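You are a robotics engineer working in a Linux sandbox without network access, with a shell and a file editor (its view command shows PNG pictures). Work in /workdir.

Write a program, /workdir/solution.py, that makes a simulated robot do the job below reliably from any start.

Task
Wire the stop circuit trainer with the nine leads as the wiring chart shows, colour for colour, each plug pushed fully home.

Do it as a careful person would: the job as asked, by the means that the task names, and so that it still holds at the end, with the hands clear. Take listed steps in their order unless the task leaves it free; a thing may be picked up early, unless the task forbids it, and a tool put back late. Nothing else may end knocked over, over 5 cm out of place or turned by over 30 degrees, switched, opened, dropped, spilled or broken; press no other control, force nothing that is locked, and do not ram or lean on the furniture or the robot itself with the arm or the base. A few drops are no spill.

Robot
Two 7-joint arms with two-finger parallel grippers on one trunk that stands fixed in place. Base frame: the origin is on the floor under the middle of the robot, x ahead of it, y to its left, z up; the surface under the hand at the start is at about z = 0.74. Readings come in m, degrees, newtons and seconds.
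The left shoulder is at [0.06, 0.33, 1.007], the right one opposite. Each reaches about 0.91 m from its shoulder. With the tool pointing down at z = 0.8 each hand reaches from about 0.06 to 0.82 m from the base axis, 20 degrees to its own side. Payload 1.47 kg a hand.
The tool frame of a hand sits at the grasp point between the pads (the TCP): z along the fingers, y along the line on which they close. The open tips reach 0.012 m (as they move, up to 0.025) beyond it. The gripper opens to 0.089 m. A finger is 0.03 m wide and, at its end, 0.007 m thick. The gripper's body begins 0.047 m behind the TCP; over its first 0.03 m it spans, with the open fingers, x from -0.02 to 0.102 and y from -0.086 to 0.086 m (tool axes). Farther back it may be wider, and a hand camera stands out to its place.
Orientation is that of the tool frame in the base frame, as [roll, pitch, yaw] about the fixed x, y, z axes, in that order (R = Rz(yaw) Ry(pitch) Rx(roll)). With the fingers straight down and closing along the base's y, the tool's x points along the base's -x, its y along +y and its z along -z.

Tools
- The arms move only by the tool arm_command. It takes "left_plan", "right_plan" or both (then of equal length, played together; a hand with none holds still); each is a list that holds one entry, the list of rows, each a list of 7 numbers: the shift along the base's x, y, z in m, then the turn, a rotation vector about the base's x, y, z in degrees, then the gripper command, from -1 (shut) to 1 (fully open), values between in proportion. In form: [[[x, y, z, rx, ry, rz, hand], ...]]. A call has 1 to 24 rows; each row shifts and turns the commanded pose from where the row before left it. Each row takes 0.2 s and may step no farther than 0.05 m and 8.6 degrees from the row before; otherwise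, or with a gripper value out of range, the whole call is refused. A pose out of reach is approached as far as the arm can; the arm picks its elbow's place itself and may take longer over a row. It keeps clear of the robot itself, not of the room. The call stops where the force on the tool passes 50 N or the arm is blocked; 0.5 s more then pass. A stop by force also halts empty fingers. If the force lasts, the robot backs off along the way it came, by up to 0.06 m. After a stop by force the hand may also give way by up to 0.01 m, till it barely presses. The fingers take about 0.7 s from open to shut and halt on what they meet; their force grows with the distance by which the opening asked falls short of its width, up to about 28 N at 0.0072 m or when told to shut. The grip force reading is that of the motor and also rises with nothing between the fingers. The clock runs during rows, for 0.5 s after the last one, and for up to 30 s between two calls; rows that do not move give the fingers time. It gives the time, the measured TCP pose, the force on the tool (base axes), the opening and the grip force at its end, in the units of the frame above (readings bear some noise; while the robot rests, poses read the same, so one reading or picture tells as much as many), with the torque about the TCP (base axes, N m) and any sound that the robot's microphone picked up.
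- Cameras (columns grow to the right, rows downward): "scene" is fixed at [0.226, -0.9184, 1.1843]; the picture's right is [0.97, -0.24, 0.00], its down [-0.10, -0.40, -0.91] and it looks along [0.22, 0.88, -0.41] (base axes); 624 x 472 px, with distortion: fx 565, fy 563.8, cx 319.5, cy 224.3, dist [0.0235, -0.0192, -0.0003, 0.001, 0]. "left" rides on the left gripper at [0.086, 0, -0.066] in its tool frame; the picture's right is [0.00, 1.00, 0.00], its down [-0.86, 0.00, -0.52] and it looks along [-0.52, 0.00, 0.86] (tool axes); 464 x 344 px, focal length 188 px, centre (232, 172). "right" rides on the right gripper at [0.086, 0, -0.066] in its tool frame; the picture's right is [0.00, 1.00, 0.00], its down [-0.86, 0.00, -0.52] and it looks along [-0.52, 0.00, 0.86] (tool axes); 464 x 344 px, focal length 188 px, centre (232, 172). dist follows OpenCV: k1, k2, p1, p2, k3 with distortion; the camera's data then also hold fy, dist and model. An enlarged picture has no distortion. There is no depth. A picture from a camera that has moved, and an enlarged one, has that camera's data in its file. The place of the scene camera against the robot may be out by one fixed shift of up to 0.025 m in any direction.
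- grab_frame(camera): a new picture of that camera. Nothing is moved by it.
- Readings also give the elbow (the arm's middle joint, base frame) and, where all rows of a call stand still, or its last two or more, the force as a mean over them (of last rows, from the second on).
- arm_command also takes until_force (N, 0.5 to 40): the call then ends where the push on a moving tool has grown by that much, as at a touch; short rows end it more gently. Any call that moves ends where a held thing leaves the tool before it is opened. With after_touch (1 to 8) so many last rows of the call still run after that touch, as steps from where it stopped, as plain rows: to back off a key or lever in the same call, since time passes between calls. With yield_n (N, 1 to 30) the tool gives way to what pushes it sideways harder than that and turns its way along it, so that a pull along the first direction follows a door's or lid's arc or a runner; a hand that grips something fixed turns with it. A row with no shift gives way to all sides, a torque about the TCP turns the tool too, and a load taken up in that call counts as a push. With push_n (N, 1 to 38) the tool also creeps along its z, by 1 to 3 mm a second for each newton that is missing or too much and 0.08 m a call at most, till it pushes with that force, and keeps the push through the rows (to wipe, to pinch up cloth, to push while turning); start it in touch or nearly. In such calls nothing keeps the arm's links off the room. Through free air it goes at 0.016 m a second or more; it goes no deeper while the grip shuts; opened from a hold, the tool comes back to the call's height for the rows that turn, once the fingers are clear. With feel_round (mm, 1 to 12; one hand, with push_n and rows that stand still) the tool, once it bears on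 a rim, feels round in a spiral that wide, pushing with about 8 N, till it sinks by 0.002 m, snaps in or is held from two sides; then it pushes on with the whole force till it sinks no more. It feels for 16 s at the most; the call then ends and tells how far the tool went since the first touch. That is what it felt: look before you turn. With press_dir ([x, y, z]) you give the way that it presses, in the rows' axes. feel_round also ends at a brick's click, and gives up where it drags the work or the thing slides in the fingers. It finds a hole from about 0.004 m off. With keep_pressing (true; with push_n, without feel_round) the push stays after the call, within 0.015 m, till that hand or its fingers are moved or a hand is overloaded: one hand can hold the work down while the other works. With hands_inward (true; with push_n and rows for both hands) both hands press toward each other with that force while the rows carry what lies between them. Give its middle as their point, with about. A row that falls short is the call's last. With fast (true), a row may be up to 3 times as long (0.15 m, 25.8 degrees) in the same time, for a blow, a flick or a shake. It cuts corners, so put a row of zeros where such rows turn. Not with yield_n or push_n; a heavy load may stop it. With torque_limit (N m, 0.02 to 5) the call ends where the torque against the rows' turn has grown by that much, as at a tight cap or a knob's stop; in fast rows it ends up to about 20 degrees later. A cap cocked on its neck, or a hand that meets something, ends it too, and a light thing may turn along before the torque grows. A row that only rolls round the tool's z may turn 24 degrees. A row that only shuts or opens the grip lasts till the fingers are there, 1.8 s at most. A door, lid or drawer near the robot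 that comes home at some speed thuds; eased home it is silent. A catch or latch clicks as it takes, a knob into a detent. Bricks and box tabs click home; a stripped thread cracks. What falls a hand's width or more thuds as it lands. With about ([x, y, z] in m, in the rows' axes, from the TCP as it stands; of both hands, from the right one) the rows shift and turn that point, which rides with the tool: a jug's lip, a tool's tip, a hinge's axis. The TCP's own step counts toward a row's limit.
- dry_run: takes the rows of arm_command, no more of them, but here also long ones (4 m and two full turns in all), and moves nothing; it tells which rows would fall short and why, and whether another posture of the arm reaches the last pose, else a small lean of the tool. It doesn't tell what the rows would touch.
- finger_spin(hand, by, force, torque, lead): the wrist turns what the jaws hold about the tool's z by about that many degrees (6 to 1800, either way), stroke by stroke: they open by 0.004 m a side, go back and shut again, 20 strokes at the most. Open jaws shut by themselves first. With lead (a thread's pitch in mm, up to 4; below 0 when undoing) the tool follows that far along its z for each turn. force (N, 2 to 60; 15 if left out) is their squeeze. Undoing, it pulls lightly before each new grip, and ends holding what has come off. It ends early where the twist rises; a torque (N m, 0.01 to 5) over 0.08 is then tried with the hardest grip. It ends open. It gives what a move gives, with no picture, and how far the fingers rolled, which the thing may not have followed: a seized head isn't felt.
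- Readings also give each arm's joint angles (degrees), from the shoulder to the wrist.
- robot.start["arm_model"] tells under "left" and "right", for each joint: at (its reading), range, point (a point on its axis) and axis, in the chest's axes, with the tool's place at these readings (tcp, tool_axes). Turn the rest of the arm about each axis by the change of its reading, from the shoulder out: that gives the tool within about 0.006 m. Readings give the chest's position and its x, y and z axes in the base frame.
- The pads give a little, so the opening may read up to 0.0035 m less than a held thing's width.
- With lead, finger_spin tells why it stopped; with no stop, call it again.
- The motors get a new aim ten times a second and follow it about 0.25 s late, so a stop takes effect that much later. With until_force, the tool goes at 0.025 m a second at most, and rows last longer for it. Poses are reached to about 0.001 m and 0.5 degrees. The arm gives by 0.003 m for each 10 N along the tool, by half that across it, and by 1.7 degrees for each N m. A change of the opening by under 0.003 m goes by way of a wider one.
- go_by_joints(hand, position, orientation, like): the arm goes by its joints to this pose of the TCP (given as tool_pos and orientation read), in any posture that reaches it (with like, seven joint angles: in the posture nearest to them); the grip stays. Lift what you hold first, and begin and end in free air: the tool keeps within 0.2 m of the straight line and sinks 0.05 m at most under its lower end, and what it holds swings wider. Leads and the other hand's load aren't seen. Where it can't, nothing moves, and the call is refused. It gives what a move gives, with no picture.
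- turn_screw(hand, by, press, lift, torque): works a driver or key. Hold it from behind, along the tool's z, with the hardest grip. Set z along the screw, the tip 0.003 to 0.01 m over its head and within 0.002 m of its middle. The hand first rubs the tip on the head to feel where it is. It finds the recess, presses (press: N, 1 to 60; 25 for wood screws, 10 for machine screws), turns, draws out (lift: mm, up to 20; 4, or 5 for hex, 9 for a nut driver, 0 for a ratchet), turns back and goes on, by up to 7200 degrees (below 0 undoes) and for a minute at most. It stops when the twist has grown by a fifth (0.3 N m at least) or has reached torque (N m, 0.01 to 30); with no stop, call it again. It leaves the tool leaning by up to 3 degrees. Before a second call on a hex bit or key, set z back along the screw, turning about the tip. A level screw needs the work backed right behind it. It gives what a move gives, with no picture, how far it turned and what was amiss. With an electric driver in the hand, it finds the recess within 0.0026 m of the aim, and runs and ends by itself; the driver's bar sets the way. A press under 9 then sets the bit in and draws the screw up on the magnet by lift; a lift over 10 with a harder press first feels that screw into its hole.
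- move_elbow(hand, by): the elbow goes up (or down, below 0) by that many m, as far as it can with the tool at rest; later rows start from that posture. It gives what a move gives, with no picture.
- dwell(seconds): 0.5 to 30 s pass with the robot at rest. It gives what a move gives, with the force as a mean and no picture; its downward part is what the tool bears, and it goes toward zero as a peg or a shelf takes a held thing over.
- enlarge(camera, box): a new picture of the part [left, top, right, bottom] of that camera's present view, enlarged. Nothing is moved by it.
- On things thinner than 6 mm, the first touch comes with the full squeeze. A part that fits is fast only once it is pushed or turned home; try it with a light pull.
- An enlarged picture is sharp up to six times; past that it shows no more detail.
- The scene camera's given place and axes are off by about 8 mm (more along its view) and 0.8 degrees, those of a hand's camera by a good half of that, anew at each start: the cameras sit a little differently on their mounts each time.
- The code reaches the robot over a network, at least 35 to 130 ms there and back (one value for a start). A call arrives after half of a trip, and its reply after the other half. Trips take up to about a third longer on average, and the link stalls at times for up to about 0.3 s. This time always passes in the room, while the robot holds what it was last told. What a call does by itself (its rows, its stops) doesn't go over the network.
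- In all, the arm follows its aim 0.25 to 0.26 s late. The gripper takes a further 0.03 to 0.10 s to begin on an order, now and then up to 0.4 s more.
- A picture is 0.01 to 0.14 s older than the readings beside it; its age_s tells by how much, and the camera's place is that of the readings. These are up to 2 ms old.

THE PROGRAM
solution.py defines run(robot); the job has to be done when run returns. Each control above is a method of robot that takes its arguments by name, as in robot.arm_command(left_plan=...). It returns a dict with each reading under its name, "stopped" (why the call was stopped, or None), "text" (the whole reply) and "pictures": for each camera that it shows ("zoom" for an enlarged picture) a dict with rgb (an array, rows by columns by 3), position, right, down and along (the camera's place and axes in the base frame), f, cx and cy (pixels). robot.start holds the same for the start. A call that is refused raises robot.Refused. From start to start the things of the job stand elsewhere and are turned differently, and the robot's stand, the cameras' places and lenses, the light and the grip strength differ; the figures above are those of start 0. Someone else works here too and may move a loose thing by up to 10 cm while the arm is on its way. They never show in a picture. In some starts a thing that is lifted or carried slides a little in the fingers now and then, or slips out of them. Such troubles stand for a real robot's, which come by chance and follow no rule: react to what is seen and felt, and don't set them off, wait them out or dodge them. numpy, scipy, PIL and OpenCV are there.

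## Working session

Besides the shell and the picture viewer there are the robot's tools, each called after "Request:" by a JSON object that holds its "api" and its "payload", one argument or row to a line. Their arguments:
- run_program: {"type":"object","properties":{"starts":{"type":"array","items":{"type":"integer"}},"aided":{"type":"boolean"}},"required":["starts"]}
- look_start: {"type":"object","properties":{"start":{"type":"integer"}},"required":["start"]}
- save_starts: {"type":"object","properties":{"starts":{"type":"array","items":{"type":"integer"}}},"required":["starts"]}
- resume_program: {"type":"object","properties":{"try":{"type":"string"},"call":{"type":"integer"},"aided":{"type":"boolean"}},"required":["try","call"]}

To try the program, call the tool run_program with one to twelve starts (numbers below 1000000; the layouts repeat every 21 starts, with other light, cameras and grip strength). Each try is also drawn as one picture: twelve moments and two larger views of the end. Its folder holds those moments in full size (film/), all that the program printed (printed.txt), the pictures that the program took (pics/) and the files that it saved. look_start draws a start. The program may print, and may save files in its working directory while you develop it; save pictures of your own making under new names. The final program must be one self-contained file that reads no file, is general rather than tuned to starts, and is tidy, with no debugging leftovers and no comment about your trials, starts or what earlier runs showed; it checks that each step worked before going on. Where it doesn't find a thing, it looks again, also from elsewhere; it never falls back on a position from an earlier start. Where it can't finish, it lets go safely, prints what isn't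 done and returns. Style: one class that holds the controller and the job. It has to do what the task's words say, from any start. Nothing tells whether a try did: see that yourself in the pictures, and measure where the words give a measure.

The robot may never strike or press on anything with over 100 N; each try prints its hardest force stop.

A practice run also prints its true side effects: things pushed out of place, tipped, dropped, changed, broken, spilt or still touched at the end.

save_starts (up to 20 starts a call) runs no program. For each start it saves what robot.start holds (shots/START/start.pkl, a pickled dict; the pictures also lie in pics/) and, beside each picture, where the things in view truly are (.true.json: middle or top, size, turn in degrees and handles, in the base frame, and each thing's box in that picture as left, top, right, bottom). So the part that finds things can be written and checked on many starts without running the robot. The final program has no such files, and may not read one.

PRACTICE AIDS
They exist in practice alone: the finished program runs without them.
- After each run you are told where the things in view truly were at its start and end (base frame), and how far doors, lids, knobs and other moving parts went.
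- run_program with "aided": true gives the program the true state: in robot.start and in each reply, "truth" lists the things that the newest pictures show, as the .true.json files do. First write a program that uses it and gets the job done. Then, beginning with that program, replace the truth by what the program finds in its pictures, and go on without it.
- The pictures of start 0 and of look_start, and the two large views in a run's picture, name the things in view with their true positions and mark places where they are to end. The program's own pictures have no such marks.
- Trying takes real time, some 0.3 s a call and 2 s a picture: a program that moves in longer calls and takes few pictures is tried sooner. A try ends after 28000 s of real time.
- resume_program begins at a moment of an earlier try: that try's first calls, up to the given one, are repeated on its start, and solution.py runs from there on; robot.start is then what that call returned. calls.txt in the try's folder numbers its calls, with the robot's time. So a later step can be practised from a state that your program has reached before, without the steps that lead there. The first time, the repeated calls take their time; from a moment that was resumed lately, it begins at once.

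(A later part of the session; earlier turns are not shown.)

```bash
cd /workdir; sed -n 286,306p dev/core.py; sed -n 1,330p dev/job.py
```

```text
        except self.robot.Refused as refusal:
            self.note("jump refused", refusal, np.degrees([self.joints(hand), q]).round())
            return False
        self.pops += "pop" in self.reading["text"]
        stopped = self.reading["stopped"]
        self.aim[hand] = self.measured(hand) if stopped else (place, turn)
        return not stopped

    def glide(self, hand, q, sag):
        """Go by the joints to a posture in legs that keep the tool within sag of a straight line."""
        between = np.linspace(self.joints(hand), q, 13)
        places, turns, _, _ = self.forward(hand, between)
        line = np.linspace(places[0], places[-1], 13)
        between = self.inverse(hand, line, turns, between, 8)[0]
        for legs in (1, 2, 3, 4, 6):
            stops = between[::12 // legs]
            way = np.linspace(stops[:-1], stops[1:], 12 // legs, endpoint=False).swapaxes(0, 1).reshape(-1, 7)
            off, strain = self.forward(hand, way)[0] - line[:-1], self.strain(hand, way)
            if np.abs(off).max() < sag and off[:, 2].min() > -0.02 and strain.max() < max(1.2, strain[0] + 0.1):
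                if all(self.jump(hand, stop) for stop in stops[1:]):
                    return True
from see import *


class Job(See):
    WIRING = (("green", "D", "H"), ("green", "C", "G"), ("yellow", "B", "F"), ("yellow", "A", "E"),
              ("black", "P", "OUT"), ("blue", "R", "N"), ("blue", "M", "V-"), ("red", "J", "V+"), ("red", "K", "IN"))
    UP = np.array([0.0, 0.0, 1.0])
    ZONES = (-0.33, -0.03, 0.27)
    HOVER, HOME = 0.16, 0.0008
    TILT, PIVOT, LAST = 52, 0.005, 81
    PATIENCE, TIME = 20, 11000

    def start(self):
        self.seated, self.failures, self.bystanders, self.outlets, self.snags = {}, [], [], [], []
        self.spot, self.stalls, self.last_scene = np.zeros(3), 0, None
        self.random = np.random.default_rng(0)

    # ------------------------------------------------------------ looking round

    def survey(self):
        """A coarse model of the whole bench, with the leads that aren't wired yet and which lies on which."""
        views, shift = [], self.random.uniform(-0.05, 0.05, 3) * (self.stalls > 1) * [1, 1, 0]
        for y in sorted(self.ZONES, reverse=self.working == "left"):
            views += self.inspect(shift + [0.055, y, 0], 0.58, self.working)
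        colours = [self.colour_of(a) for _, a, b in self.WIRING if a not in self.seated or b not in self.seated]
        scene = self.model_of(views, set(colours), -np.ones(3), np.ones(3))
        scene.leads = [lead for c in set(colours) for lead in self.find_leads(scene, c, colours.count(c), [p for p in self.tethers() if p.colour == c])]
        for lead in scene.leads:
            lead.under = [(other, self.weight_on(lead, other)) for other in scene.leads if other is not lead]
        self.show(scene)
        return scene

    def overview(self):
        """The model left from the step before if that still holds, else a new one."""
        scene, self.last_scene = self.last_scene or self.survey(), None
        return scene

    def close_up(self, hand, colours, point, span=0.2):
        """A fine model of what lies round a point."""
        scene = self.model_of(self.inspect(point, span, hand), colours, point - 0.42 * span, point + 0.42 * span)
        self.show(scene)
        return scene

    def model_of(self, views, colours, low, high):
        scene = self.carve(views, low, high)
        places = np.array([[9, 9, 9], *(self.sockets[n] + 0.015 * self.UP for n in self.seated)])
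        scene.plugs = [p for p in self.find_plugs(scene, colours) if np.linalg.norm(places - p.centre, axis=1).min() > 0.014]
        scene.all = np.vstack(scene.points)
        scene.colours = np.concatenate([np.full(len(p), k) for k, p in enumerate(scene.points)])
        return scene

    def weight_on(self, lower, upper):
        """From 0 to 1 and a little more, how surely one lead would take another along when lifted."""
        shares = [np.clip(0.5 + higher / 0.005, 0, 1) * (0.4 if barrel else 1) for _, higher, barrel in self.crossings(lower, upper)]
        return 0.8 * max(shares, default=0) + 0.2 * min(sum(shares), 2.5)

    @staticmethod
    def burial(lead):
        return sum(weight for _, weight in lead.under)

    def forget(self, scene, lead):
        """Take a lead that has been moved out of a model."""
        keep = (scene.colours != lead.colour) | (cKDTree(self.body(lead)[0][:, :2]).query(scene.all[:, :2])[0] > 0.01)
        scene.all, scene.colours = scene.all[keep], scene.colours[keep]
        scene.plugs = [p for p in scene.plugs if not any(p is q for q in lead.plugs)]
        scene.leads = [other for other in scene.leads if other is not lead]
        for other in scene.leads:
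            other.under = [pair for pair in other.under if pair[0] is not lead]

    # ------------------------------------------------------------ grips

    def solid(self, points, margin=0.0):
        """Height of what is fixed under points, with the plugs that are in their sockets."""
        height = self.floor(points, margin)
        for plug in self.seated.values():
            offset = (points - plug.rear) * [1, 1, 0]
            height = np.maximum(height, (self.FACE + 0.013) * (self.apart(offset, 0, plug.outlet, 0.021) < 0.004 + margin))
            height = np.maximum(height, (self.FACE + self.BARREL + 0.003) * (np.linalg.norm(offset, axis=-1) < 0.007 + margin))
        return height

    def lowest_tips(self, pose, opening, margin=0.0015):
        """How low the finger tips can come at this pose without touching what is fixed."""
        u, v = np.mgrid[-0.015:0.0151:0.005, -1:1.01:0.125].reshape(2, -1)
        shapes = [(np.c_[u, v * (opening / 2 + thick)], rise) for thick, rise in ((0.007, 0), (0.01, 0.004), (0.013, 0.008), (0.045, 0.036))]
        shapes.append((np.mgrid[-0.02:0.103:0.01, -0.086:0.087:0.01].reshape(2, -1).T, 0.069))
        points, rises = np.vstack([p for p, _ in shapes]), np.concatenate([np.full(len(p), rise) for p, rise in shapes])
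        return (self.solid(pose[:3] + points @ self.axes(pose)[:, :2].T, margin) - rises).max()

    def crowding(self, points, pose, opening, between):
        """About how many millimetres of cable are in the fingers' way; between weighs what lies between them."""
        u, v, h = ((points - pose[:3]) @ self.axes(pose) * [1, 1, -1] + [0, 0, self.TIPS]).T
        v = np.abs(v) - opening / 2
        weight = np.select([(v < -0.001) & (h > 0), (v < 0.0075) & (h > 0), (v < 0.0135) & (h > 1.3 * (v - 0.007)) & (h > 0),
                            (v < 0.03) & (h > 0.036)], [between, 1, 0.4, 0.05])
        weight = weight * np.clip((0.017 - np.abs(u)) / 0.003, 0, 1) * np.where(h > 0.02, 0.4, 1)
        return weight.sum() / 5

    def mistrust(self, point):
        """A cost for taking hold where that has failed lately."""
        return 7 * sum(np.linalg.norm(point - p) < 0.015 for p in self.failures[-12:])

    def plug_grips(self, scene, plug):
        """Ways to take a plug by its rear with the fingers pointing down."""
        near = np.linalg.norm((scene.all - plug.rear)[:, :2], axis=1) < 0.05
        points, own = scene.all[near], scene.colours[near] == plug.colour
        raised = points - np.outer(np.clip(points[:, 2] - plug.centre[2], -0.006, 0.012), self.UP) * 0.7
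        outlet = plug.rear + self.OUTLET * plug.axis
        itself = (self.apart(raised, plug.rear, plug.axis, self.BARREL) < np.where(own, 0.0092, 0.0075)) | \
            own & (self.apart(raised, outlet, plug.outlet, 0.016) < 0.0055)
        points, grips = points[~itself], []
        if plug.axis[2] < -0.94:
            ways = [(plug.rear + 0.006 * plug.axis, self.bearing(plug.outlet) + turn, 0.018, plug.rear[2] - 0.013, 0.005, cost)
                    for turn, cost in ((90, 0), (-90, 0), (60, 1), (120, 1), (-60, 1), (-120, 1), (180, 4), (0, 4))]
        elif plug.axis[2] < 0.3:
            level, side = self.unit(plug.axis * [1, 1, 0]), self.across(plug.axis)[0]
            steep = np.clip(-plug.axis[2] / 0.7, 0, 1)
            middle = plug.rear + 0.0075 * plug.axis
            ways = [(middle - 0.0075 * level + shift * side, self.bearing(-plug.axis), opening, middle[2] - 0.003 - 0.002 * steep, 0.001,
                     (0.019 - opening) * 500 + abs(shift) * 800 + 10 * max(0, plug.axis[2]))
                    for opening, shift in ((0.019, 0), (0.016, 0), (0.016, 0.001), (0.016, -0.001))]
        else:
            ways = []
        for point, yaw, opening, wanted, spare, cost in ways:
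            pose = np.r_[point[:2], 0, yaw, 0, 0]
            tips = max(wanted, self.lowest_tips(pose, opening) + 0.0003)
            pose[2] = tips + self.TIPS
            if tips < wanted + spare:
                cost += self.crowding(points, pose, opening, 0.7) + self.mistrust(plug.centre) + 10 * max(0, 0.2 - plug.margin)
                grips.append(Record(pose=pose, opening=opening, plug=plug, colour=plug.colour, point=plug.centre, cost=cost))
        return grips

    def cable_grips(self, scene, colour, marks):
        """Ways to take a cable at marks: a point, the way on from its plug, and the length back to that plug."""
        grips = []
        for mark, way, slack in marks:
            near = np.linalg.norm((scene.all - mark)[:, :2], axis=1) < 0.04
            points, own = scene.all[near], scene.colours[near] == colour
            piece = points[own & (np.linalg.norm((points - mark) * [1, 1, 0.7], axis=1) < 0.006)]
            if len(piece) < 4 or abs(way[2]) > 0.7:
                continue
            point = piece.mean(0)
            point -= (point - mark) @ way * way
            offset = points - point - np.outer((points - point) @ way, way)
            itself = own & (np.linalg.norm(offset * [1, 1, 0.5], axis=1) < 0.0045)
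            for opening in (0.016, 0.011):
                pose = np.r_[point[:2], 0, self.bearing(way), 0, 0]
                lowest = self.lowest_tips(pose, opening) + 0.0004
                tips = max(point[2] - 0.006, lowest)
                pose[2] = tips + self.TIPS
                if tips < point[2] - 0.0025 or tips < self.floor(point) + 0.0005:
                    cost = self.crowding(points[~itself], pose, opening, np.where(own[~itself], 0.4, 1)) + self.mistrust(point)
                    cost += 300 * (0.016 - opening) + 1.5 * (tips == lowest) + 3 * abs(way[2]) + 45 * abs(slack - 0.04)
                    grips += [Record(pose=pose + [0, 0, 0, turn, 0, 0], opening=opening, plug=None, colour=colour, point=point,
                                     mark=(mark, way, slack), turn=turn, cost=cost) for turn in (0, 180)]
        return grips

    def marks_on(self, lead):
        """Marks along a lead's cable, each with the way on from its nearer plug and the length back to that."""
        marks = []
        for k in range(3, len(lead.path) - 3, 2):
            way, length = self.unit(lead.path[k + 2] - lead.path[k - 2]), 0.012 + 0.005 * k
            marks.append((lead.path[k], way, length) if length < self.LEAD / 2 else (lead.path[k], -way, self.LEAD - length))
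        return marks

    def loose_marks(self, scene, colour, known):
        """Marks on stretches of cable of the colour that lie apart from the known paths."""
        points, marks = scene.points[colour], []
        if len(points):
            tree = cKDTree(points)
            _, first = np.unique(np.round(points / 0.02), axis=0, return_index=True)
            for point in points[first][cKDTree(np.vstack([[9, 9, 9], *known])).query(points[first])[0] > 0.02]:
                piece = points[tree.query_ball_point(point, 0.018)]
                if len(piece) > 25:
                    sizes, ways = np.linalg.eigh(np.cov(piece.T))
                    marks += [(piece.mean(0), ways[:, 2], 0.19)] * bool(sizes[2] > 8 * sizes[1])
        return marks

    def best_grip(self, grips, socket):
        """The best of the grips with the hand for it; a plug's hand has to reach the socket too."""
        grips, found = sorted(grips, key=lambda g: g.cost)[:24], []
        for hand in self.HANDS if grips else ():
            strain = self.plan(hand, np.array([[np.r_[g.pose[:2], self.HOVER, g.pose[3:]], g.pose] for g in grips]), False)[1]
            for grip, s in zip(grips, strain):
                there = self.service[hand, socket]
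                if s < 0.9 and (there < 0.9 or not grip.plug):
                    far = max(0, np.linalg.norm((self.sockets[socket] - self.arms[hand]["point"][0])[:2]) - 0.5)
                    cost = grip.cost + 3 * s + 2 * min(there, 1.5) + min(15 * far, 2) + 0.5 * (hand != self.working)
                    found.append(Record(**{**vars(grip), "cost": cost}, hand=hand, socket=socket))
        return min(found, key=lambda g: g.cost, default=None)

    def rate_hands(self):
        """How awkward each socket is for each hand."""
        self.service = {
            (hand, name): self.postures(hand, np.array([np.r_[place[:2], z, yaw, 0, 0] for yaw in (90, -90) for z in (0.09, 0.2)]), False)[1].max()
            for hand in self.HANDS for name, place in self.sockets.items()}

    def refine(self, guess, within=0.014):
        """Look closely at what a grip is to take; gives the best grip there, or None."""
        scene = self.close_up(guess.hand, [guess.colour], guess.point)
        if guess.plug:
            plugs = [p for p in scene.plugs if np.linalg.norm(p.centre - guess.point) < within and p.quality > 0.55]
            grips = [g for p in sorted(plugs, key=lambda p: -p.quality)[:1] for g in self.plug_grips(scene, p)]
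        else:
            grips = self.cable_grips(scene, guess.colour, [m for m in guess.marks if np.linalg.norm(m[0] - guess.point) < 0.045])
        grip = self.best_grip(grips, guess.socket)
        self.note("refined", self.told(grip))
        return grip

    def descend(self, hand, grip):
        """Bring the open fingers down round the thing; false if something stops them."""
        lifted = lambda z: grip.pose + np.r_[z * self.UP, 0, 0, 0]
        self.engage(hand)
        (q,), (strain,) = self.plan(hand, np.array([[lifted(self.HOVER - grip.pose[2]), grip.pose]]))
        if strain >= 1 or not self.reach(hand, lifted(self.HOVER - grip.pose[2]), q):
            self.note("unreachable", strain)
            return False
        self.move(hand, opening=grip.opening)
        if self.move(hand, lifted(0.045), step=0.03, rest=1) and self.move(hand, lifted(0.003), step=0.004, until_force=3):
            for share in (0.8, 0.7):
                miss = grip.pose[:3] - self.pose(hand)[:3]
                if np.abs(miss).max() > 0.0005 and not self.reading["stopped"]:
                    self.move(hand, self.aimed(hand) + np.r_[miss * (share, share, 1), 0, 0, 0], step=0.0015, until_force=3)
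        self.note("descended", self.pose(hand) - grip.pose, self.force(hand), bool(self.reading["stopped"]))
        return self.pose(hand)[2] - grip.pose[2] < (0.0012 if grip.plug else 0.003)

    def take(self, hand, grip):
        """Take hold of a plug or a cable and lift it a little; gives how it is held, or None."""
        plug, held = grip.plug, Record(colour=grip.colour, widths=(0.0105, 0.0135) if grip.plug else (0.0012, 0.0048))
        pull = 25 if plug and plug.axis[2] < -0.94 else 8
        if self.descend(hand, grip):
            self.move(hand, opening=0.0)
            self.note("closed", self.width(hand))
            if plug:
                pose = self.pose(hand)
                held.rear, held.outlet = (plug.rear - pose[:3]) @ self.axes(pose) * [1, 0, 1], plug.outlet @ self.axes(pose)
                held.axis = self.unit(plug.axis @ self.axes(pose) * [1, 0, 1])
                held.anchor = self.PIVOT, self.UP, (held.rear + self.PIVOT * held.axis)[2]
            pops = self.pops
            lifted = self.holding(hand, held) and self.rise(hand, 0.03, step=0.005, until_force=pull) and self.holding(hand, held)
            self.pops = pops
            if lifted:
                return held
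            self.note("not taken", self.width(hand), self.force(hand), self.reading["stopped"])
        self.let_go(hand, max(grip.opening, self.width(hand) + 0.005))
        return None

    def let_go(self, hand, opening=0.024):
        """Open the fingers and draw them up."""
        self.move(hand, opening=opening)
        self.rise(hand, 0.035, step=0.01)
        self.rise(hand, max(0.001, self.HOVER - self.pose(hand)[2]), step=0.03, opening=self.SPAN)

    def holding(self, hand, held):
        return held.widths[0] < self.width(hand) < held.widths[1]

    # ------------------------------------------------------------ turning a plug upright

    def stations(self, scene, near):
        """Places on the panel's walls where a pin can bear, the best first."""
        x0, x1, y0, y1, _ = self.PANEL
        places = [((x, y, 0), yaw) for y in np.arange(y0 + 0.02, y1 - 0.01, 0.02) for x, yaw in ((x1, 0), (x0, 180))]
        places += [((x, y, 0), yaw) for x in np.arange(x0 + 0.02, x1 - 0.01, 0.02) for y, yaw in ((y1, 90), (y0, -90))]
        points, found = scene.all[scene.all[:, 2] > 0.012], []
        for place, yaw in places:
            out = self.heading(yaw)
            u, v, z = ((points - place) @ np.array([out, np.cross(self.UP, out), self.UP]).T).T
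            swept = (np.abs(v) < 0.022) & (u < 0.065) & (z > 0.012 + 0.45 * u.clip(0) - 1.2 * u.clip(None, 0)) | \
                (np.abs(v) < 0.09) & (u > -0.14) & (u < 0.1) & (z > 0.085)
            far = max(np.linalg.norm((place + 0.03 * out - p)[:2]) for p in near)
            seen = len(self.showing(scene.views, place + 0.01 * out + 0.02 * self.UP))
            cost = swept.sum() / 15 + 10 * far + 150 * max(0, far - 0.26) + 2 * max(0, 3 - seen) + (1, 0, 3)[abs(yaw) // 90]
            cost += 3 * (self.floor(place - 0.03 * out, 0.02) > 0.045)
            found.append(Record(place=np.array(place), yaw=yaw, cost=cost))
        return sorted(found, key=lambda s: s.cost)

    def pivot_path(self, held, station):
        """Poses that bear the pin on a wall and swing the hand over it till the plug hangs along the fingers."""
        pitch, out = np.degrees(np.arctan2(held.axis[2], -held.axis[0])), self.heading(station.yaw)
        first, poses = np.clip(self.TILT - pitch, 0, 55), []
        for turned in np.linspace(pitch, self.LAST, 10):
            slope = np.radians(min(first + turned, 84 + turned / 15))
            pose = np.r_[0, 0, 0, station.yaw, np.degrees(slope) - turned, 0]
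            tip = station.place + 0.0019 * out + (0.02 + 0.004 * turned / 90) * self.UP
            lever = (self.LENGTH - self.PIVOT) * (np.cos(slope) * out + np.sin(slope) * self.UP)
            pose[:3] = tip + lever - self.axes(pose) @ (held.rear + self.PIVOT * held.axis)
            poses.append(pose)
        clear = poses[0] + np.r_[0.007 * out, 0, 0, 0]
        return np.array([np.r_[clear[:2], self.HOVER, clear[3:]], clear] + poses)

    def upright(self, held):
        return -0.38 < held.axis[0] < 0.3 and held.axis[2] > 0.9

    @staticmethod
    def swing(held, axis):
        """Note that the held plug has turned between the pads."""
        angle = np.arctan2(axis[0], axis[2]) - np.arctan2(held.axis[0], held.axis[2])
        held.axis, held.outlet = axis, Rotation.from_rotvec([0, angle, 0]).apply(held.outlet)

    def pivot(self, hand, held, station):
        """Turn the held plug in the fingers; the hand is over the station."""
        path = self.pivot_path(held, station)
        self.move(hand, path[1] + np.r_[0.03 * self.UP, 0, 0, 0], step=0.03)
        done = self.move(hand, path[1], step=0.005, until_force=4) and self.move(hand, path[2:], step=0.004, until_force=14)
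        pose = self.pose(hand)
        self.note("pivoted", done, self.force(hand), self.width(hand))
        if done:
            out, turn = self.heading(station.yaw), self.axes(pose)
            held.anchor = 0.044, out @ turn, out @ (station.place - pose[:3]) + 0.0019
            axis = self.heading(180 - self.LAST)[[0, 2, 1]]
            held.rear = held.rear + self.PIVOT * (held.axis - axis)
            self.swing(held, axis)
        self.move(hand, self.aimed(hand) + np.r_[0.003 * self.heading(station.yaw) + 0.03 * self.UP, 0, 0, 0], step=0.015)
        self.rise(hand, self.HOVER - self.pose(hand)[2], step=0.025)
        return done and self.holding(hand, held)

    # ------------------------------------------------------------ plugging in

    def carry_pose(self, held, tip, yaw):
        """The pose that holds the plug upright with its tip at a point."""
        pose = np.r_[0, 0, 0, yaw, np.degrees(np.arctan2(-held.axis[0], held.axis[2])), 0]
        pose[:3] = tip - self.axes(pose) @ (held.rear + self.LENGTH * held.axis)
        return pose

    def point_of(self, hand, held, s=See.LENGTH):
        """Where a point of the held plug's axis is; the tip, unless told otherwise."""
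        pose = self.pose(hand)
        return pose[:3] + self.axes(pose) @ (held.rear + s * held.axis)

    def check_hold(self, held):
        """Work out from its pictures how the plug sits in the fingers; false if it can't be plugged in so."""
```

```bash
cd /workdir; sed -n 331,640p dev/job.py
```

```text
        rear, axis, clear = self.gauge(held.views, held.rear, held.axis, held.anchor)
        pose = self.to_pose(held.views[-1]["hand"], *held.views[-1]["tool"])
        barrel = pose[:3] + (rear + np.linspace(0.01, 0.026, 5)[:, None] * axis) @ self.axes(pose).T
        likes = [self.read(held.views[-1], like, barrel).mean() for like in held.views[-1]["like"][:4]] + [0.3]
        self.note("hold", (rear * 1000).round(1), "angle", np.degrees(np.arcsin(axis[:2])).round(1),
                  "tip", ((rear + self.LENGTH * axis) * 1000).round(1), round(clear, 2), np.round(likes, 1))
        held.rear = rear
        self.swing(held, axis)
        return clear > 0.42 and np.argmax(likes) == held.colour and self.upright(held)

    def hover(self, hand, held, socket, yaw):
        """Take pictures of the held plug from three places near its socket; gives the cable that lies round the socket."""
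        place, held.views = self.sockets[socket], []
        for ahead, aside in ((0.045, 0.022), (0.045, -0.022), (0.022, 0)):
            tip = place + ahead * self.heading(yaw) + aside * self.heading(yaw + 90) + 0.045 * self.UP
            self.move(hand, self.carry_pose(held, tip, yaw), step=0.02, rest=2)
            held.views.append(self.look(hand, self.point_of(hand, held, 0.027), 0.135))
        scene = self.carve(held.views, place - 0.03, place + 0.03, self.FACE + 0.014)
        offsets = [(points - place)[:, :2] for points in scene.points]
        cover = np.vstack([o[np.linalg.norm(o, axis=1) < limit] for o, limit in zip(offsets, [0.007] * 4 + [0.011])])
        self.note("cover", len(cover), [len(o) for o in offsets], held.views[0].get("call"))
        return np.vstack(offsets), cover

    def touch(self, hand, held, point, yaw):
        """Set the pin down on the panel, which tells how long the held plug stands out; gives the correction, or None."""
        height = self.point_of(hand, held)[2] - self.FACE
        self.move(hand, [self.carry_pose(held, point + z * self.UP, yaw) for z in (max(height, 0.009), 0.009)], step=0.02, rest=1)
        if self.move(hand, self.carry_pose(held, point - 0.01 * self.UP, yaw), step=0.0013, until_force=2) or not self.holding(hand, held):
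            return None
        pose, early = self.pose(hand), self.point_of(hand, held)[2] - self.FACE
        self.note("touch", self.point_of(hand, held) - point, self.force(hand))
        self.rise(hand, 0.004, step=0.004)
        held.anchor = self.LENGTH, self.axes(pose)[2], self.FACE - pose[2]
        return early if self.check_hold(held) else None

    def sweep(self, hand, held, socket, yaw, cable, cover, before):
        """Push the cable that covers a socket aside with the pin; gives the way it was pushed."""
        place, options = self.sockets[socket], []
        empty = np.array([p for n, p in self.sockets.items() if n not in self.seated and n != socket] + [[9, 9, 9]])
        near = cable[np.linalg.norm(cable, axis=1) < 0.016]
        run = np.linalg.eigh(np.cov(near.T))[1][:, 1]
        for way in self.heading(np.arange(0, 360, 22.5)):
            line = place + np.arange(-0.016, 0.046, 0.002)[:, None] * way
            blocked = np.flatnonzero(self.solid(line[8:], 0.008) > self.FACE + 0.001)
            length = min(0.03 + 0.007 * len(before), 0.002 * np.r_[blocked, 99][0] - 0.002)
            for back in (0.006, 0.011, 0.016):
                start, end = place - back * way, place + length * way
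                cost = (np.linalg.norm(cable - start[:2], axis=1) < 0.004).sum() + 6 * np.mean(cover @ way[:2] < -back)
                cost += 4 * abs(run @ way[:2]) - 300 * cover.mean(0) @ way[:2] + 100 * back - 200 * length
                cost += 20 * (self.solid(start, 0.008) > self.FACE + 0.001) + 1.5 * sum(way @ b > 0.5 for b in before)
                cost += 2 * (np.linalg.norm(empty - end, axis=1).min() < 0.02) + way[0]
                options.append((cost, start, end, way))
        _, start, end, way = min(options, key=lambda option: option[0])
        self.note("sweep", start - place, end - place)
        if self.touch(hand, held, start, yaw) is not None:
            self.trim(hand, held, start + 0.0012 * self.UP)
            self.move(hand, self.aimed(hand) + np.r_[end - start, 0, 0, 0], step=0.004, until_force=3)
            self.move(hand, self.aimed(hand) - np.r_[0.006 * way, 0, 0, 0])
        self.rise(hand, self.FACE + 0.045 - self.point_of(hand, held)[2], step=0.015)
        return way

    def trim(self, hand, held, tip):
        """Bring the pin's tip to a point by small steps, as the arm's joints stick a little."""
        for k in range(4):
            miss = tip - self.point_of(hand, held)
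            if np.linalg.norm(miss[:2]) < 0.0005 + 0.0001 * k and abs(miss[2]) < 0.0008:
                break
            self.move(hand, self.aimed(hand) + np.r_[miss * (0.7 if k else 1), 0, 0, 0], step=0.004)

    def insert(self, hand, held, socket, yaw):
        """Clear the socket, feel the pin's height on its rim, then push the pin in; true once it is well in."""
        place, sweeps = self.sockets[socket], []
        while True:
            cable, cover = self.hover(hand, held, socket, yaw)
            if not self.holding(hand, held) or not self.check_hold(held):
                return False
            if len(cover) < 5 or len(sweeps) == 2:
                break
            sweeps.append(self.sweep(hand, held, socket, yaw, cable, cover, sweeps))
        side, covered = self.heading(yaw + 90) * np.sign(held.outlet[1] + 1e-6), len(cover) >= 5
        if covered:
            side = np.r_[np.linalg.eigh(np.cov(cable[np.linalg.norm(cable, axis=1) < 0.016].T))[1][:, 0], 0]
            side *= np.sign(1e-6 - side[:2] @ cover.mean(0))
        for rim in (place + 0.006 * side, place - 0.006 * side):
            early = self.touch(hand, held, rim, yaw)
            if early is None:
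                return False
            if early < 0.0018:
                break
        for ahead, aside in ((0, 0), (0.0015, 0), (-0.0015, 0), (0, 0.0015), (0, -0.0015), (0.003, 0), (-0.003, 0)):
            aim = place + ahead * self.heading(yaw) + aside * self.heading(yaw + 90)
            self.move(hand, [self.carry_pose(held, (rim if covered else aim) + z * self.UP, yaw) for z in (0.005, 0.003)], step=0.004)
            if covered:
                self.trim(hand, held, rim + 0.0012 * self.UP)
            self.trim(hand, held, aim + (0.0012 if covered else 0.0018) * self.UP)
            self.rise(hand, -0.009, step=0.0013, until_force=3.5)
            self.note("entered", self.point_of(hand, held) - place, self.force(hand))
            if not self.holding(hand, held):
                return False
            if self.FACE - self.point_of(hand, held)[2] > 0.0035:
                self.move(hand, self.carry_pose(held, aim - 0.021 * self.UP, yaw), step=0.002, until_force=8)
                self.note("pushed", self.point_of(hand, held) - place, self.force(hand))
                return True
            self.rise(hand, 0.004, step=0.004)
        self.rise(hand, 0.04, step=0.015)
        return False

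    def press_home(self, hand, socket, yaw):
        """Press on the plug with shut fingers unless it is home; gives how far it then stands proud."""
        top = np.r_[self.sockets[socket] + (self.BARREL + self.TIPS) * self.UP, yaw, 0, 0]
        lifted = lambda z: top + np.r_[z * self.UP, 0, 0, 0]
        self.move(hand, lifted(0.02), step=0.02)
        self.move(hand, opening=0.0)
        proud = self.feel_top(hand, top)
        for push, enough in ((19, 0.0004), (28, self.HOME)):
            if proud < enough:
                break
            self.move(hand, lifted(-0.022), step=0.002, until_force=push)
            self.note("pressed", self.pose(hand) - top, self.force(hand))
            self.move(hand, lifted(max(0, self.pose(hand)[2] - top[2]) + 0.005), step=0.01, rest=1)
            proud = self.feel_top(hand, top)
        self.note("proud", socket, proud)
        self.move(hand, lifted(0.025))
        return proud

    # ------------------------------------------------------------ carrying

    def bare_places(self, scene, hand):
        """Places on the table with a cost for laying a plug there."""
        spots = np.mgrid[-0.11:0.24:0.01, -0.55:0.45:0.01, 0:1].reshape(3, -1).T
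        spots = spots[self.solid(spots, 0.03) == 0]
        seen = sum(self.read(v, v["hidden"], spots, 9.0) < 0.005 for v in scene.views)
        room = cKDTree(np.vstack([scene.all[:, :2], np.full((12, 2), 9)])).query(spots[:, :2], 12)[0][:, -1].clip(0, 0.09)
        walls = sum(self.solid(spots, margin) > 0.01 for margin in (0.04, 0.05, 0.06, 0.07, 0.08))
        reach = np.linalg.norm((spots - self.arms[hand]["point"][0])[:, :2], axis=1)
        cost = -100 * room + 0.8 * walls + 3 * (seen < 2) + 60 * (-0.07 - spots[:, 0]).clip(0) + self.random.uniform(0, 0.5, len(spots))
        return spots, cost + 60 * (reach - 0.55).clip(0) + 200 * (reach - 0.6).clip(0) + 100 * (0.29 - reach).clip(0) + 60 * (spots[:, 1] - 0.36).clip(0)

    @staticmethod
    def best_few(spots, cost):
        """The best of the spots, and the next best that lie apart from those before."""
        found = []
        for _ in range(4):
            found.append(spots[cost.argmin()])
            cost = cost + 99 * (np.linalg.norm(spots - found[-1], axis=1) < 0.07)
        return found

    def landing_spots(self, scene, hand, socket):
        """Bare places on the table for a lead's free plug, most of the lead's length from its socket."""
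        spots, cost = self.bare_places(scene, hand)
        place = self.sockets[socket]
        far = np.linalg.norm((spots - place)[:, :2], axis=1)
        alike = cKDTree(np.vstack([[9, 9], scene.all[(scene.colours == self.colour_of(socket)), :2]]))
        crossed = (alike.query(np.linspace(place, spots, 14)[6:, :, :2], 4, distance_upper_bound=0.02)[0][..., -1] < 1).any(0)
        return self.best_few(spots, cost + 1.5 * crossed + 25 * (0.28 - far).clip(0) + 150 * (far - 0.31).clip(0))

    def angle(self, a, b):
        return np.abs(self.wrap(self.bearing(a) - self.bearing(b)))

    def strand_cost(self, socket, end):
        """How much a cable that runs from a socket to a point is in the way of other sockets."""
        place, cost = self.sockets[socket], 0
        for name, other in self.sockets.items():
            gap = self.apart(other, place, self.unit(end - place), np.linalg.norm(end - place))
            if name != socket:
                cost += 1.2 * np.exp(-(gap / 0.012) ** 2) if name in self.seated else 3 * np.exp(-(gap / 0.024) ** 2)
        return cost

    def loops(self, scene, socket):
        """Where the loop of a socket's lead could reach to, with a cost for what it would cover."""
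        ends = socket, self.mate_of(socket)
        a, b = (self.sockets[n] for n in ends)
        ways, major = self.heading(np.arange(0, 360, 15)), self.LEAD / 2 - 0.03
        along = ways @ self.unit(b - a)
        tips = (a + b) / 2 + ways / np.sqrt(along ** 2 / major ** 2 + (1 - along ** 2) / (major ** 2 - (b - a) @ (b - a) / 4))[:, None]
        loose = cKDTree(np.vstack([[9, 9], *(lead.path[:, :2] for lead in scene.leads)]))
        left = len(self.seated) < 16
        return tips, np.array([sum(self.strand_cost(n, tip) for n in ends) + 2 * share ** 2 + 1.5 * left * (1 + way[0])
                               + 5 * np.exp(-(loose.query(tip[:2])[0] / 0.04) ** 2) for tip, way, share in zip(tips, ways, along)])

    def approaches(self, scene, held, socket, anchor, tether):
        """Ways to bring the upright plug to its socket so that its cable trails behind it, with their costs."""
        place, (tips, costs), options = self.sockets[socket], self.loops(scene, socket), []
        if tether:
            for tip, cost in zip(tips, costs):
                cost += 2 * (max(0, self.angle(tether.outlet, tip - tether.rear) - 45) / 60) ** 2
                for share, turn in itertools.product((1.15, 0.8, 0.45), (0, -30, 30)):
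                    gate = place + share * (tip - place)
                    gate[0] = max(gate[0], self.TABLE[0] - 0.015)
                    rise = np.sqrt(max(0.28 ** 2 - ((gate - tether.rear)[:2] ** 2).sum(), 0.01))
                    options.append((cost + 3 * (1.15 - share) + abs(turn) / 40, self.bearing(tip - place) + turn, [gate + rise * self.UP, gate + 0.06 * self.UP]))
        else:
            high = np.r_[anchor[:2] + 0.5 * (place - anchor)[:2], 0.22]
            for way in self.heading(np.arange(0, 360, 15)):
                cost = 6 * (max(0, self.angle(way, anchor - place) - 55) / 50) ** 2 + self.strand_cost(socket, place + 0.1 * way)
                options.append((cost + 2 * (max(0, self.angle(way, tips[costs.argmin()] - place) - 30) / 60) ** 2, self.bearing(way), [high]))
        paths, costs = [], []
        for cost, bearing, tips in options:
            yaw = bearing + np.degrees(np.arctan2(held.outlet[1], held.outlet[0]))
            paths.append([self.carry_pose(held, tip, yaw) for tip in (*tips, place + 0.04 * self.heading(yaw) + 0.06 * self.UP, place)])
            costs.append(cost + 3 * sum(n == socket and self.angle(way, self.heading(bearing)) < 35 for n, way in self.outlets))
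        return np.array(paths), np.array(costs)

    def lift_free(self, hand, held, spots, height):
        """Lift the held lead till it hangs free, then lower the hand to a height over one of the spots; gives that, or None."""
        here, shoulder, paths = self.aimed(hand), self.arms[hand]["point"][0], []
        low, away = np.r_[here[:2], 0.14, here[3:]], (here[:3] - shoulder) * [1, 1, 0]
        for spot, (top, near, far), (tilt, turn) in itertools.product(
                spots, ((0.54, 0.3, 0.6), (0.54, 0.4, 0.5), (0.5, 0.38, 0.44)), ((0, 0), (30, 0), (55, 0), (30, 40), (30, -40))):
            above = shoulder + self.unit(away) * np.clip(np.linalg.norm(away), near, far)
            first = self.wrap(self.bearing(away) + turn - here[3])
            for yaw in here[3] + np.array([first, first - 360 * np.sign(first)]):
                high, end = np.r_[above[:2], top, yaw, tilt, 0], yaw + self.wrap(self.bearing(spot - shoulder) - self.bearing(away))
                paths.append([low, (low + high) / 2, high, np.r_[spot[:2], top, end, tilt, 0], np.r_[spot[:2], height, end, min(tilt, 25), 0]])
        if self.move(hand, low, until_force=5):
            k = self.swing_to(hand, paths, 0.03 * np.arange(len(paths)))
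            if k is None:
                return None
            self.note("lift", k, np.round(paths[k][2], 2))
            if self.move(hand, paths[k][1:3], until_force=5):
                if self.move(hand, paths[k][3], step=0.02, rest=4):
                    self.peek(hand, self.pose(hand)[:3] - 0.25 * self.UP, 0.8)
                    return paths[k][4][:3] * [1, 1, 0] if self.move(hand, paths[k][4], step=0.015) else None
        self.snags += [held.colour] * self.holding(hand, held)
        return None

    def swing_to(self, hand, paths, costs, sag=0.05):
        """Turn the hand on its way to where the best of the paths begins; gives that path's number, or None."""
        order = np.argsort(costs)
        for some in (order[k:k + 30] for k in range(0, min(len(order), 120), 30)):
            q, strain = self.plan(hand, np.array(paths)[some])
            total = costs[some] + 2 * strain + 0.7 * np.abs(q[:, 6] - self.joints(hand)[6])
            for k in [k for k in np.argsort(total) if strain[k] < 0.92][:3]:
                path = paths[some[k]]
                if self.reach(hand, path[0], q[k], sag, 0.02) and (
                        self.foresee(hand, path[1:])[1] or self.glide(hand, q[k], 0.05) and self.foresee(hand, path[1:])[1]):
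                    return some[k]
                if self.width(hand) < 0.0012:
                    return None
        self.note("no swing", strain.min(), self.aimed(hand), np.degrees(self.joints(hand)).round())
        return None

    def perch(self, hand, point):
        """A place at or near a point, neither close to the hand's shoulder nor far from it."""
        away = (point - self.arms[hand]["point"][0]) * [1, 1, 0]
        return point - away + self.unit(away) * np.clip(np.linalg.norm(away), 0.3, 0.56)

    def put_down(self, hand, spot=None):
        """Lay what is held on the table, at the spot if the arm gets there, and let go."""
        self.note("put down", self.width(hand))
        if self.width(hand) > 0.0012:
            self.rise(hand, max(0, self.HOVER - self.pose(hand)[2]), step=0.02, until_force=5)
            here, turns = self.aimed(hand), np.arange(-135, 181, 45)
            places = here[:3] if spot is None else spot, self.perch(hand, here[:3]), self.perch(hand, np.zeros(3))
            paths = [[np.r_[place[:2], z, here[3] + turn, 0, 0] for z in (0.14, 0.04)] for place in places for turn in turns]
            self.swing_to(hand, paths, np.add.outer([0, 4, 8], np.abs(turns) / 180).ravel(), 0.12)
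            here = self.aimed(hand)
            low = np.r_[here[:2], self.lowest_tips(here * [1, 1, 1, 1, 0, 0], 0.03, 0.005) + self.TIPS + 0.005, here[3], 0, 0]
            if self.travel(hand, low + np.r_[0.06 * self.UP, 0, 0, 0], step=0.02):
                self.move(hand, low, step=0.004, until_force=2)
        self.let_go(hand, 0.03)
        return False

    def lay_out(self, grip, scene):
        """Take a loose lead by its cable and lay it out with its plugs on bare places."""
        hand, slack = grip.hand, grip.mark[2]
        held = self.take(hand, grip)
        if held is None:
            return False
        spot, (spots, cost) = self.landing_spots(scene, hand, grip.socket)[0], self.bare_places(scene, hand)
        tails = self.best_few(spots, cost + 60 * np.abs(np.linalg.norm(spots - spot, axis=1) - 0.24))
        tail = self.lift_free(hand, held, tails, self.LEAD - slack)
        self.note("lay out", spot, tail, self.width(hand))
        if tail is None or not self.holding(hand, held):
            return self.put_down(hand)
        way = self.unit((spot - tail) * [1, 1, 0])
        high, low = spot - 0.03 * way + (slack + 0.08) * self.UP, spot - 0.85 * slack * way
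        low[2] = self.solid(low, 0.03) + 0.05
        turns, points = np.arange(-160, 161, 40), (self.perch(hand, (self.aimed(hand)[:3] + high) / 2), high, low)
        paths = [[np.r_[point, yaw, 0, 0] for point in points] for yaw in self.bearing(-way) + grip.turn + turns]
        k = self.swing_to(hand, paths, np.abs(turns) / 40)
        if k is not None and self.move(hand, paths[k][1], step=0.02):
            self.move(hand, paths[k][2], step=0.005, until_force=3)
        here = self.aimed(hand)
        self.move(hand, np.r_[here[:2], self.lowest_tips(here, 0.02, 0.005) + self.TIPS + 0.006, here[3:]], step=0.005, until_force=2)
        self.let_go(hand)
        self.peek(hand, spot, 0.6)
        return k is not None

    def stand_up(self, hand, held, scene, anchor, place, tethered):
        """Carry the held plug to a wall of the panel and turn it upright there."""
        stations, paths = self.stations(scene, (anchor, place)), []
        for station in stations:
            path = self.pivot_path(held, station)[[0, 1, 6, 11]]
            high = np.r_[(anchor + station.place)[:2] / 2, 0.22 if tethered else 0.28]
            paths.append([np.r_[self.perch(hand, high), station.yaw, 0, 0], *path])
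        k = self.swing_to(hand, paths, np.array([station.cost for station in stations]))
        self.note("station", k, k is not None and stations[k])
        return k is not None and self.move(hand, paths[k][1], step=0.02) and self.holding(hand, held) and self.pivot(hand, held, stations[k])

    def plug_in(self, grip, scene, tether):
        """Take a plug, turn it upright and put it into its socket; tether is its lead's other plug if that is in."""
        hand, socket, place = grip.hand, grip.socket, self.sockets[grip.socket]
        held = self.take(hand, grip)
        if held is None:
            return False
        spots = self.landing_spots(scene, hand, tether.socket if tether else socket)
        if tether:
            anchor, here = tether.rear, self.aimed(hand)
            nearer = self.unit((anchor - here[:3]) * [1, 1, 0]) * max(0, np.linalg.norm((anchor - here[:3])[:2]) - 0.27)
```

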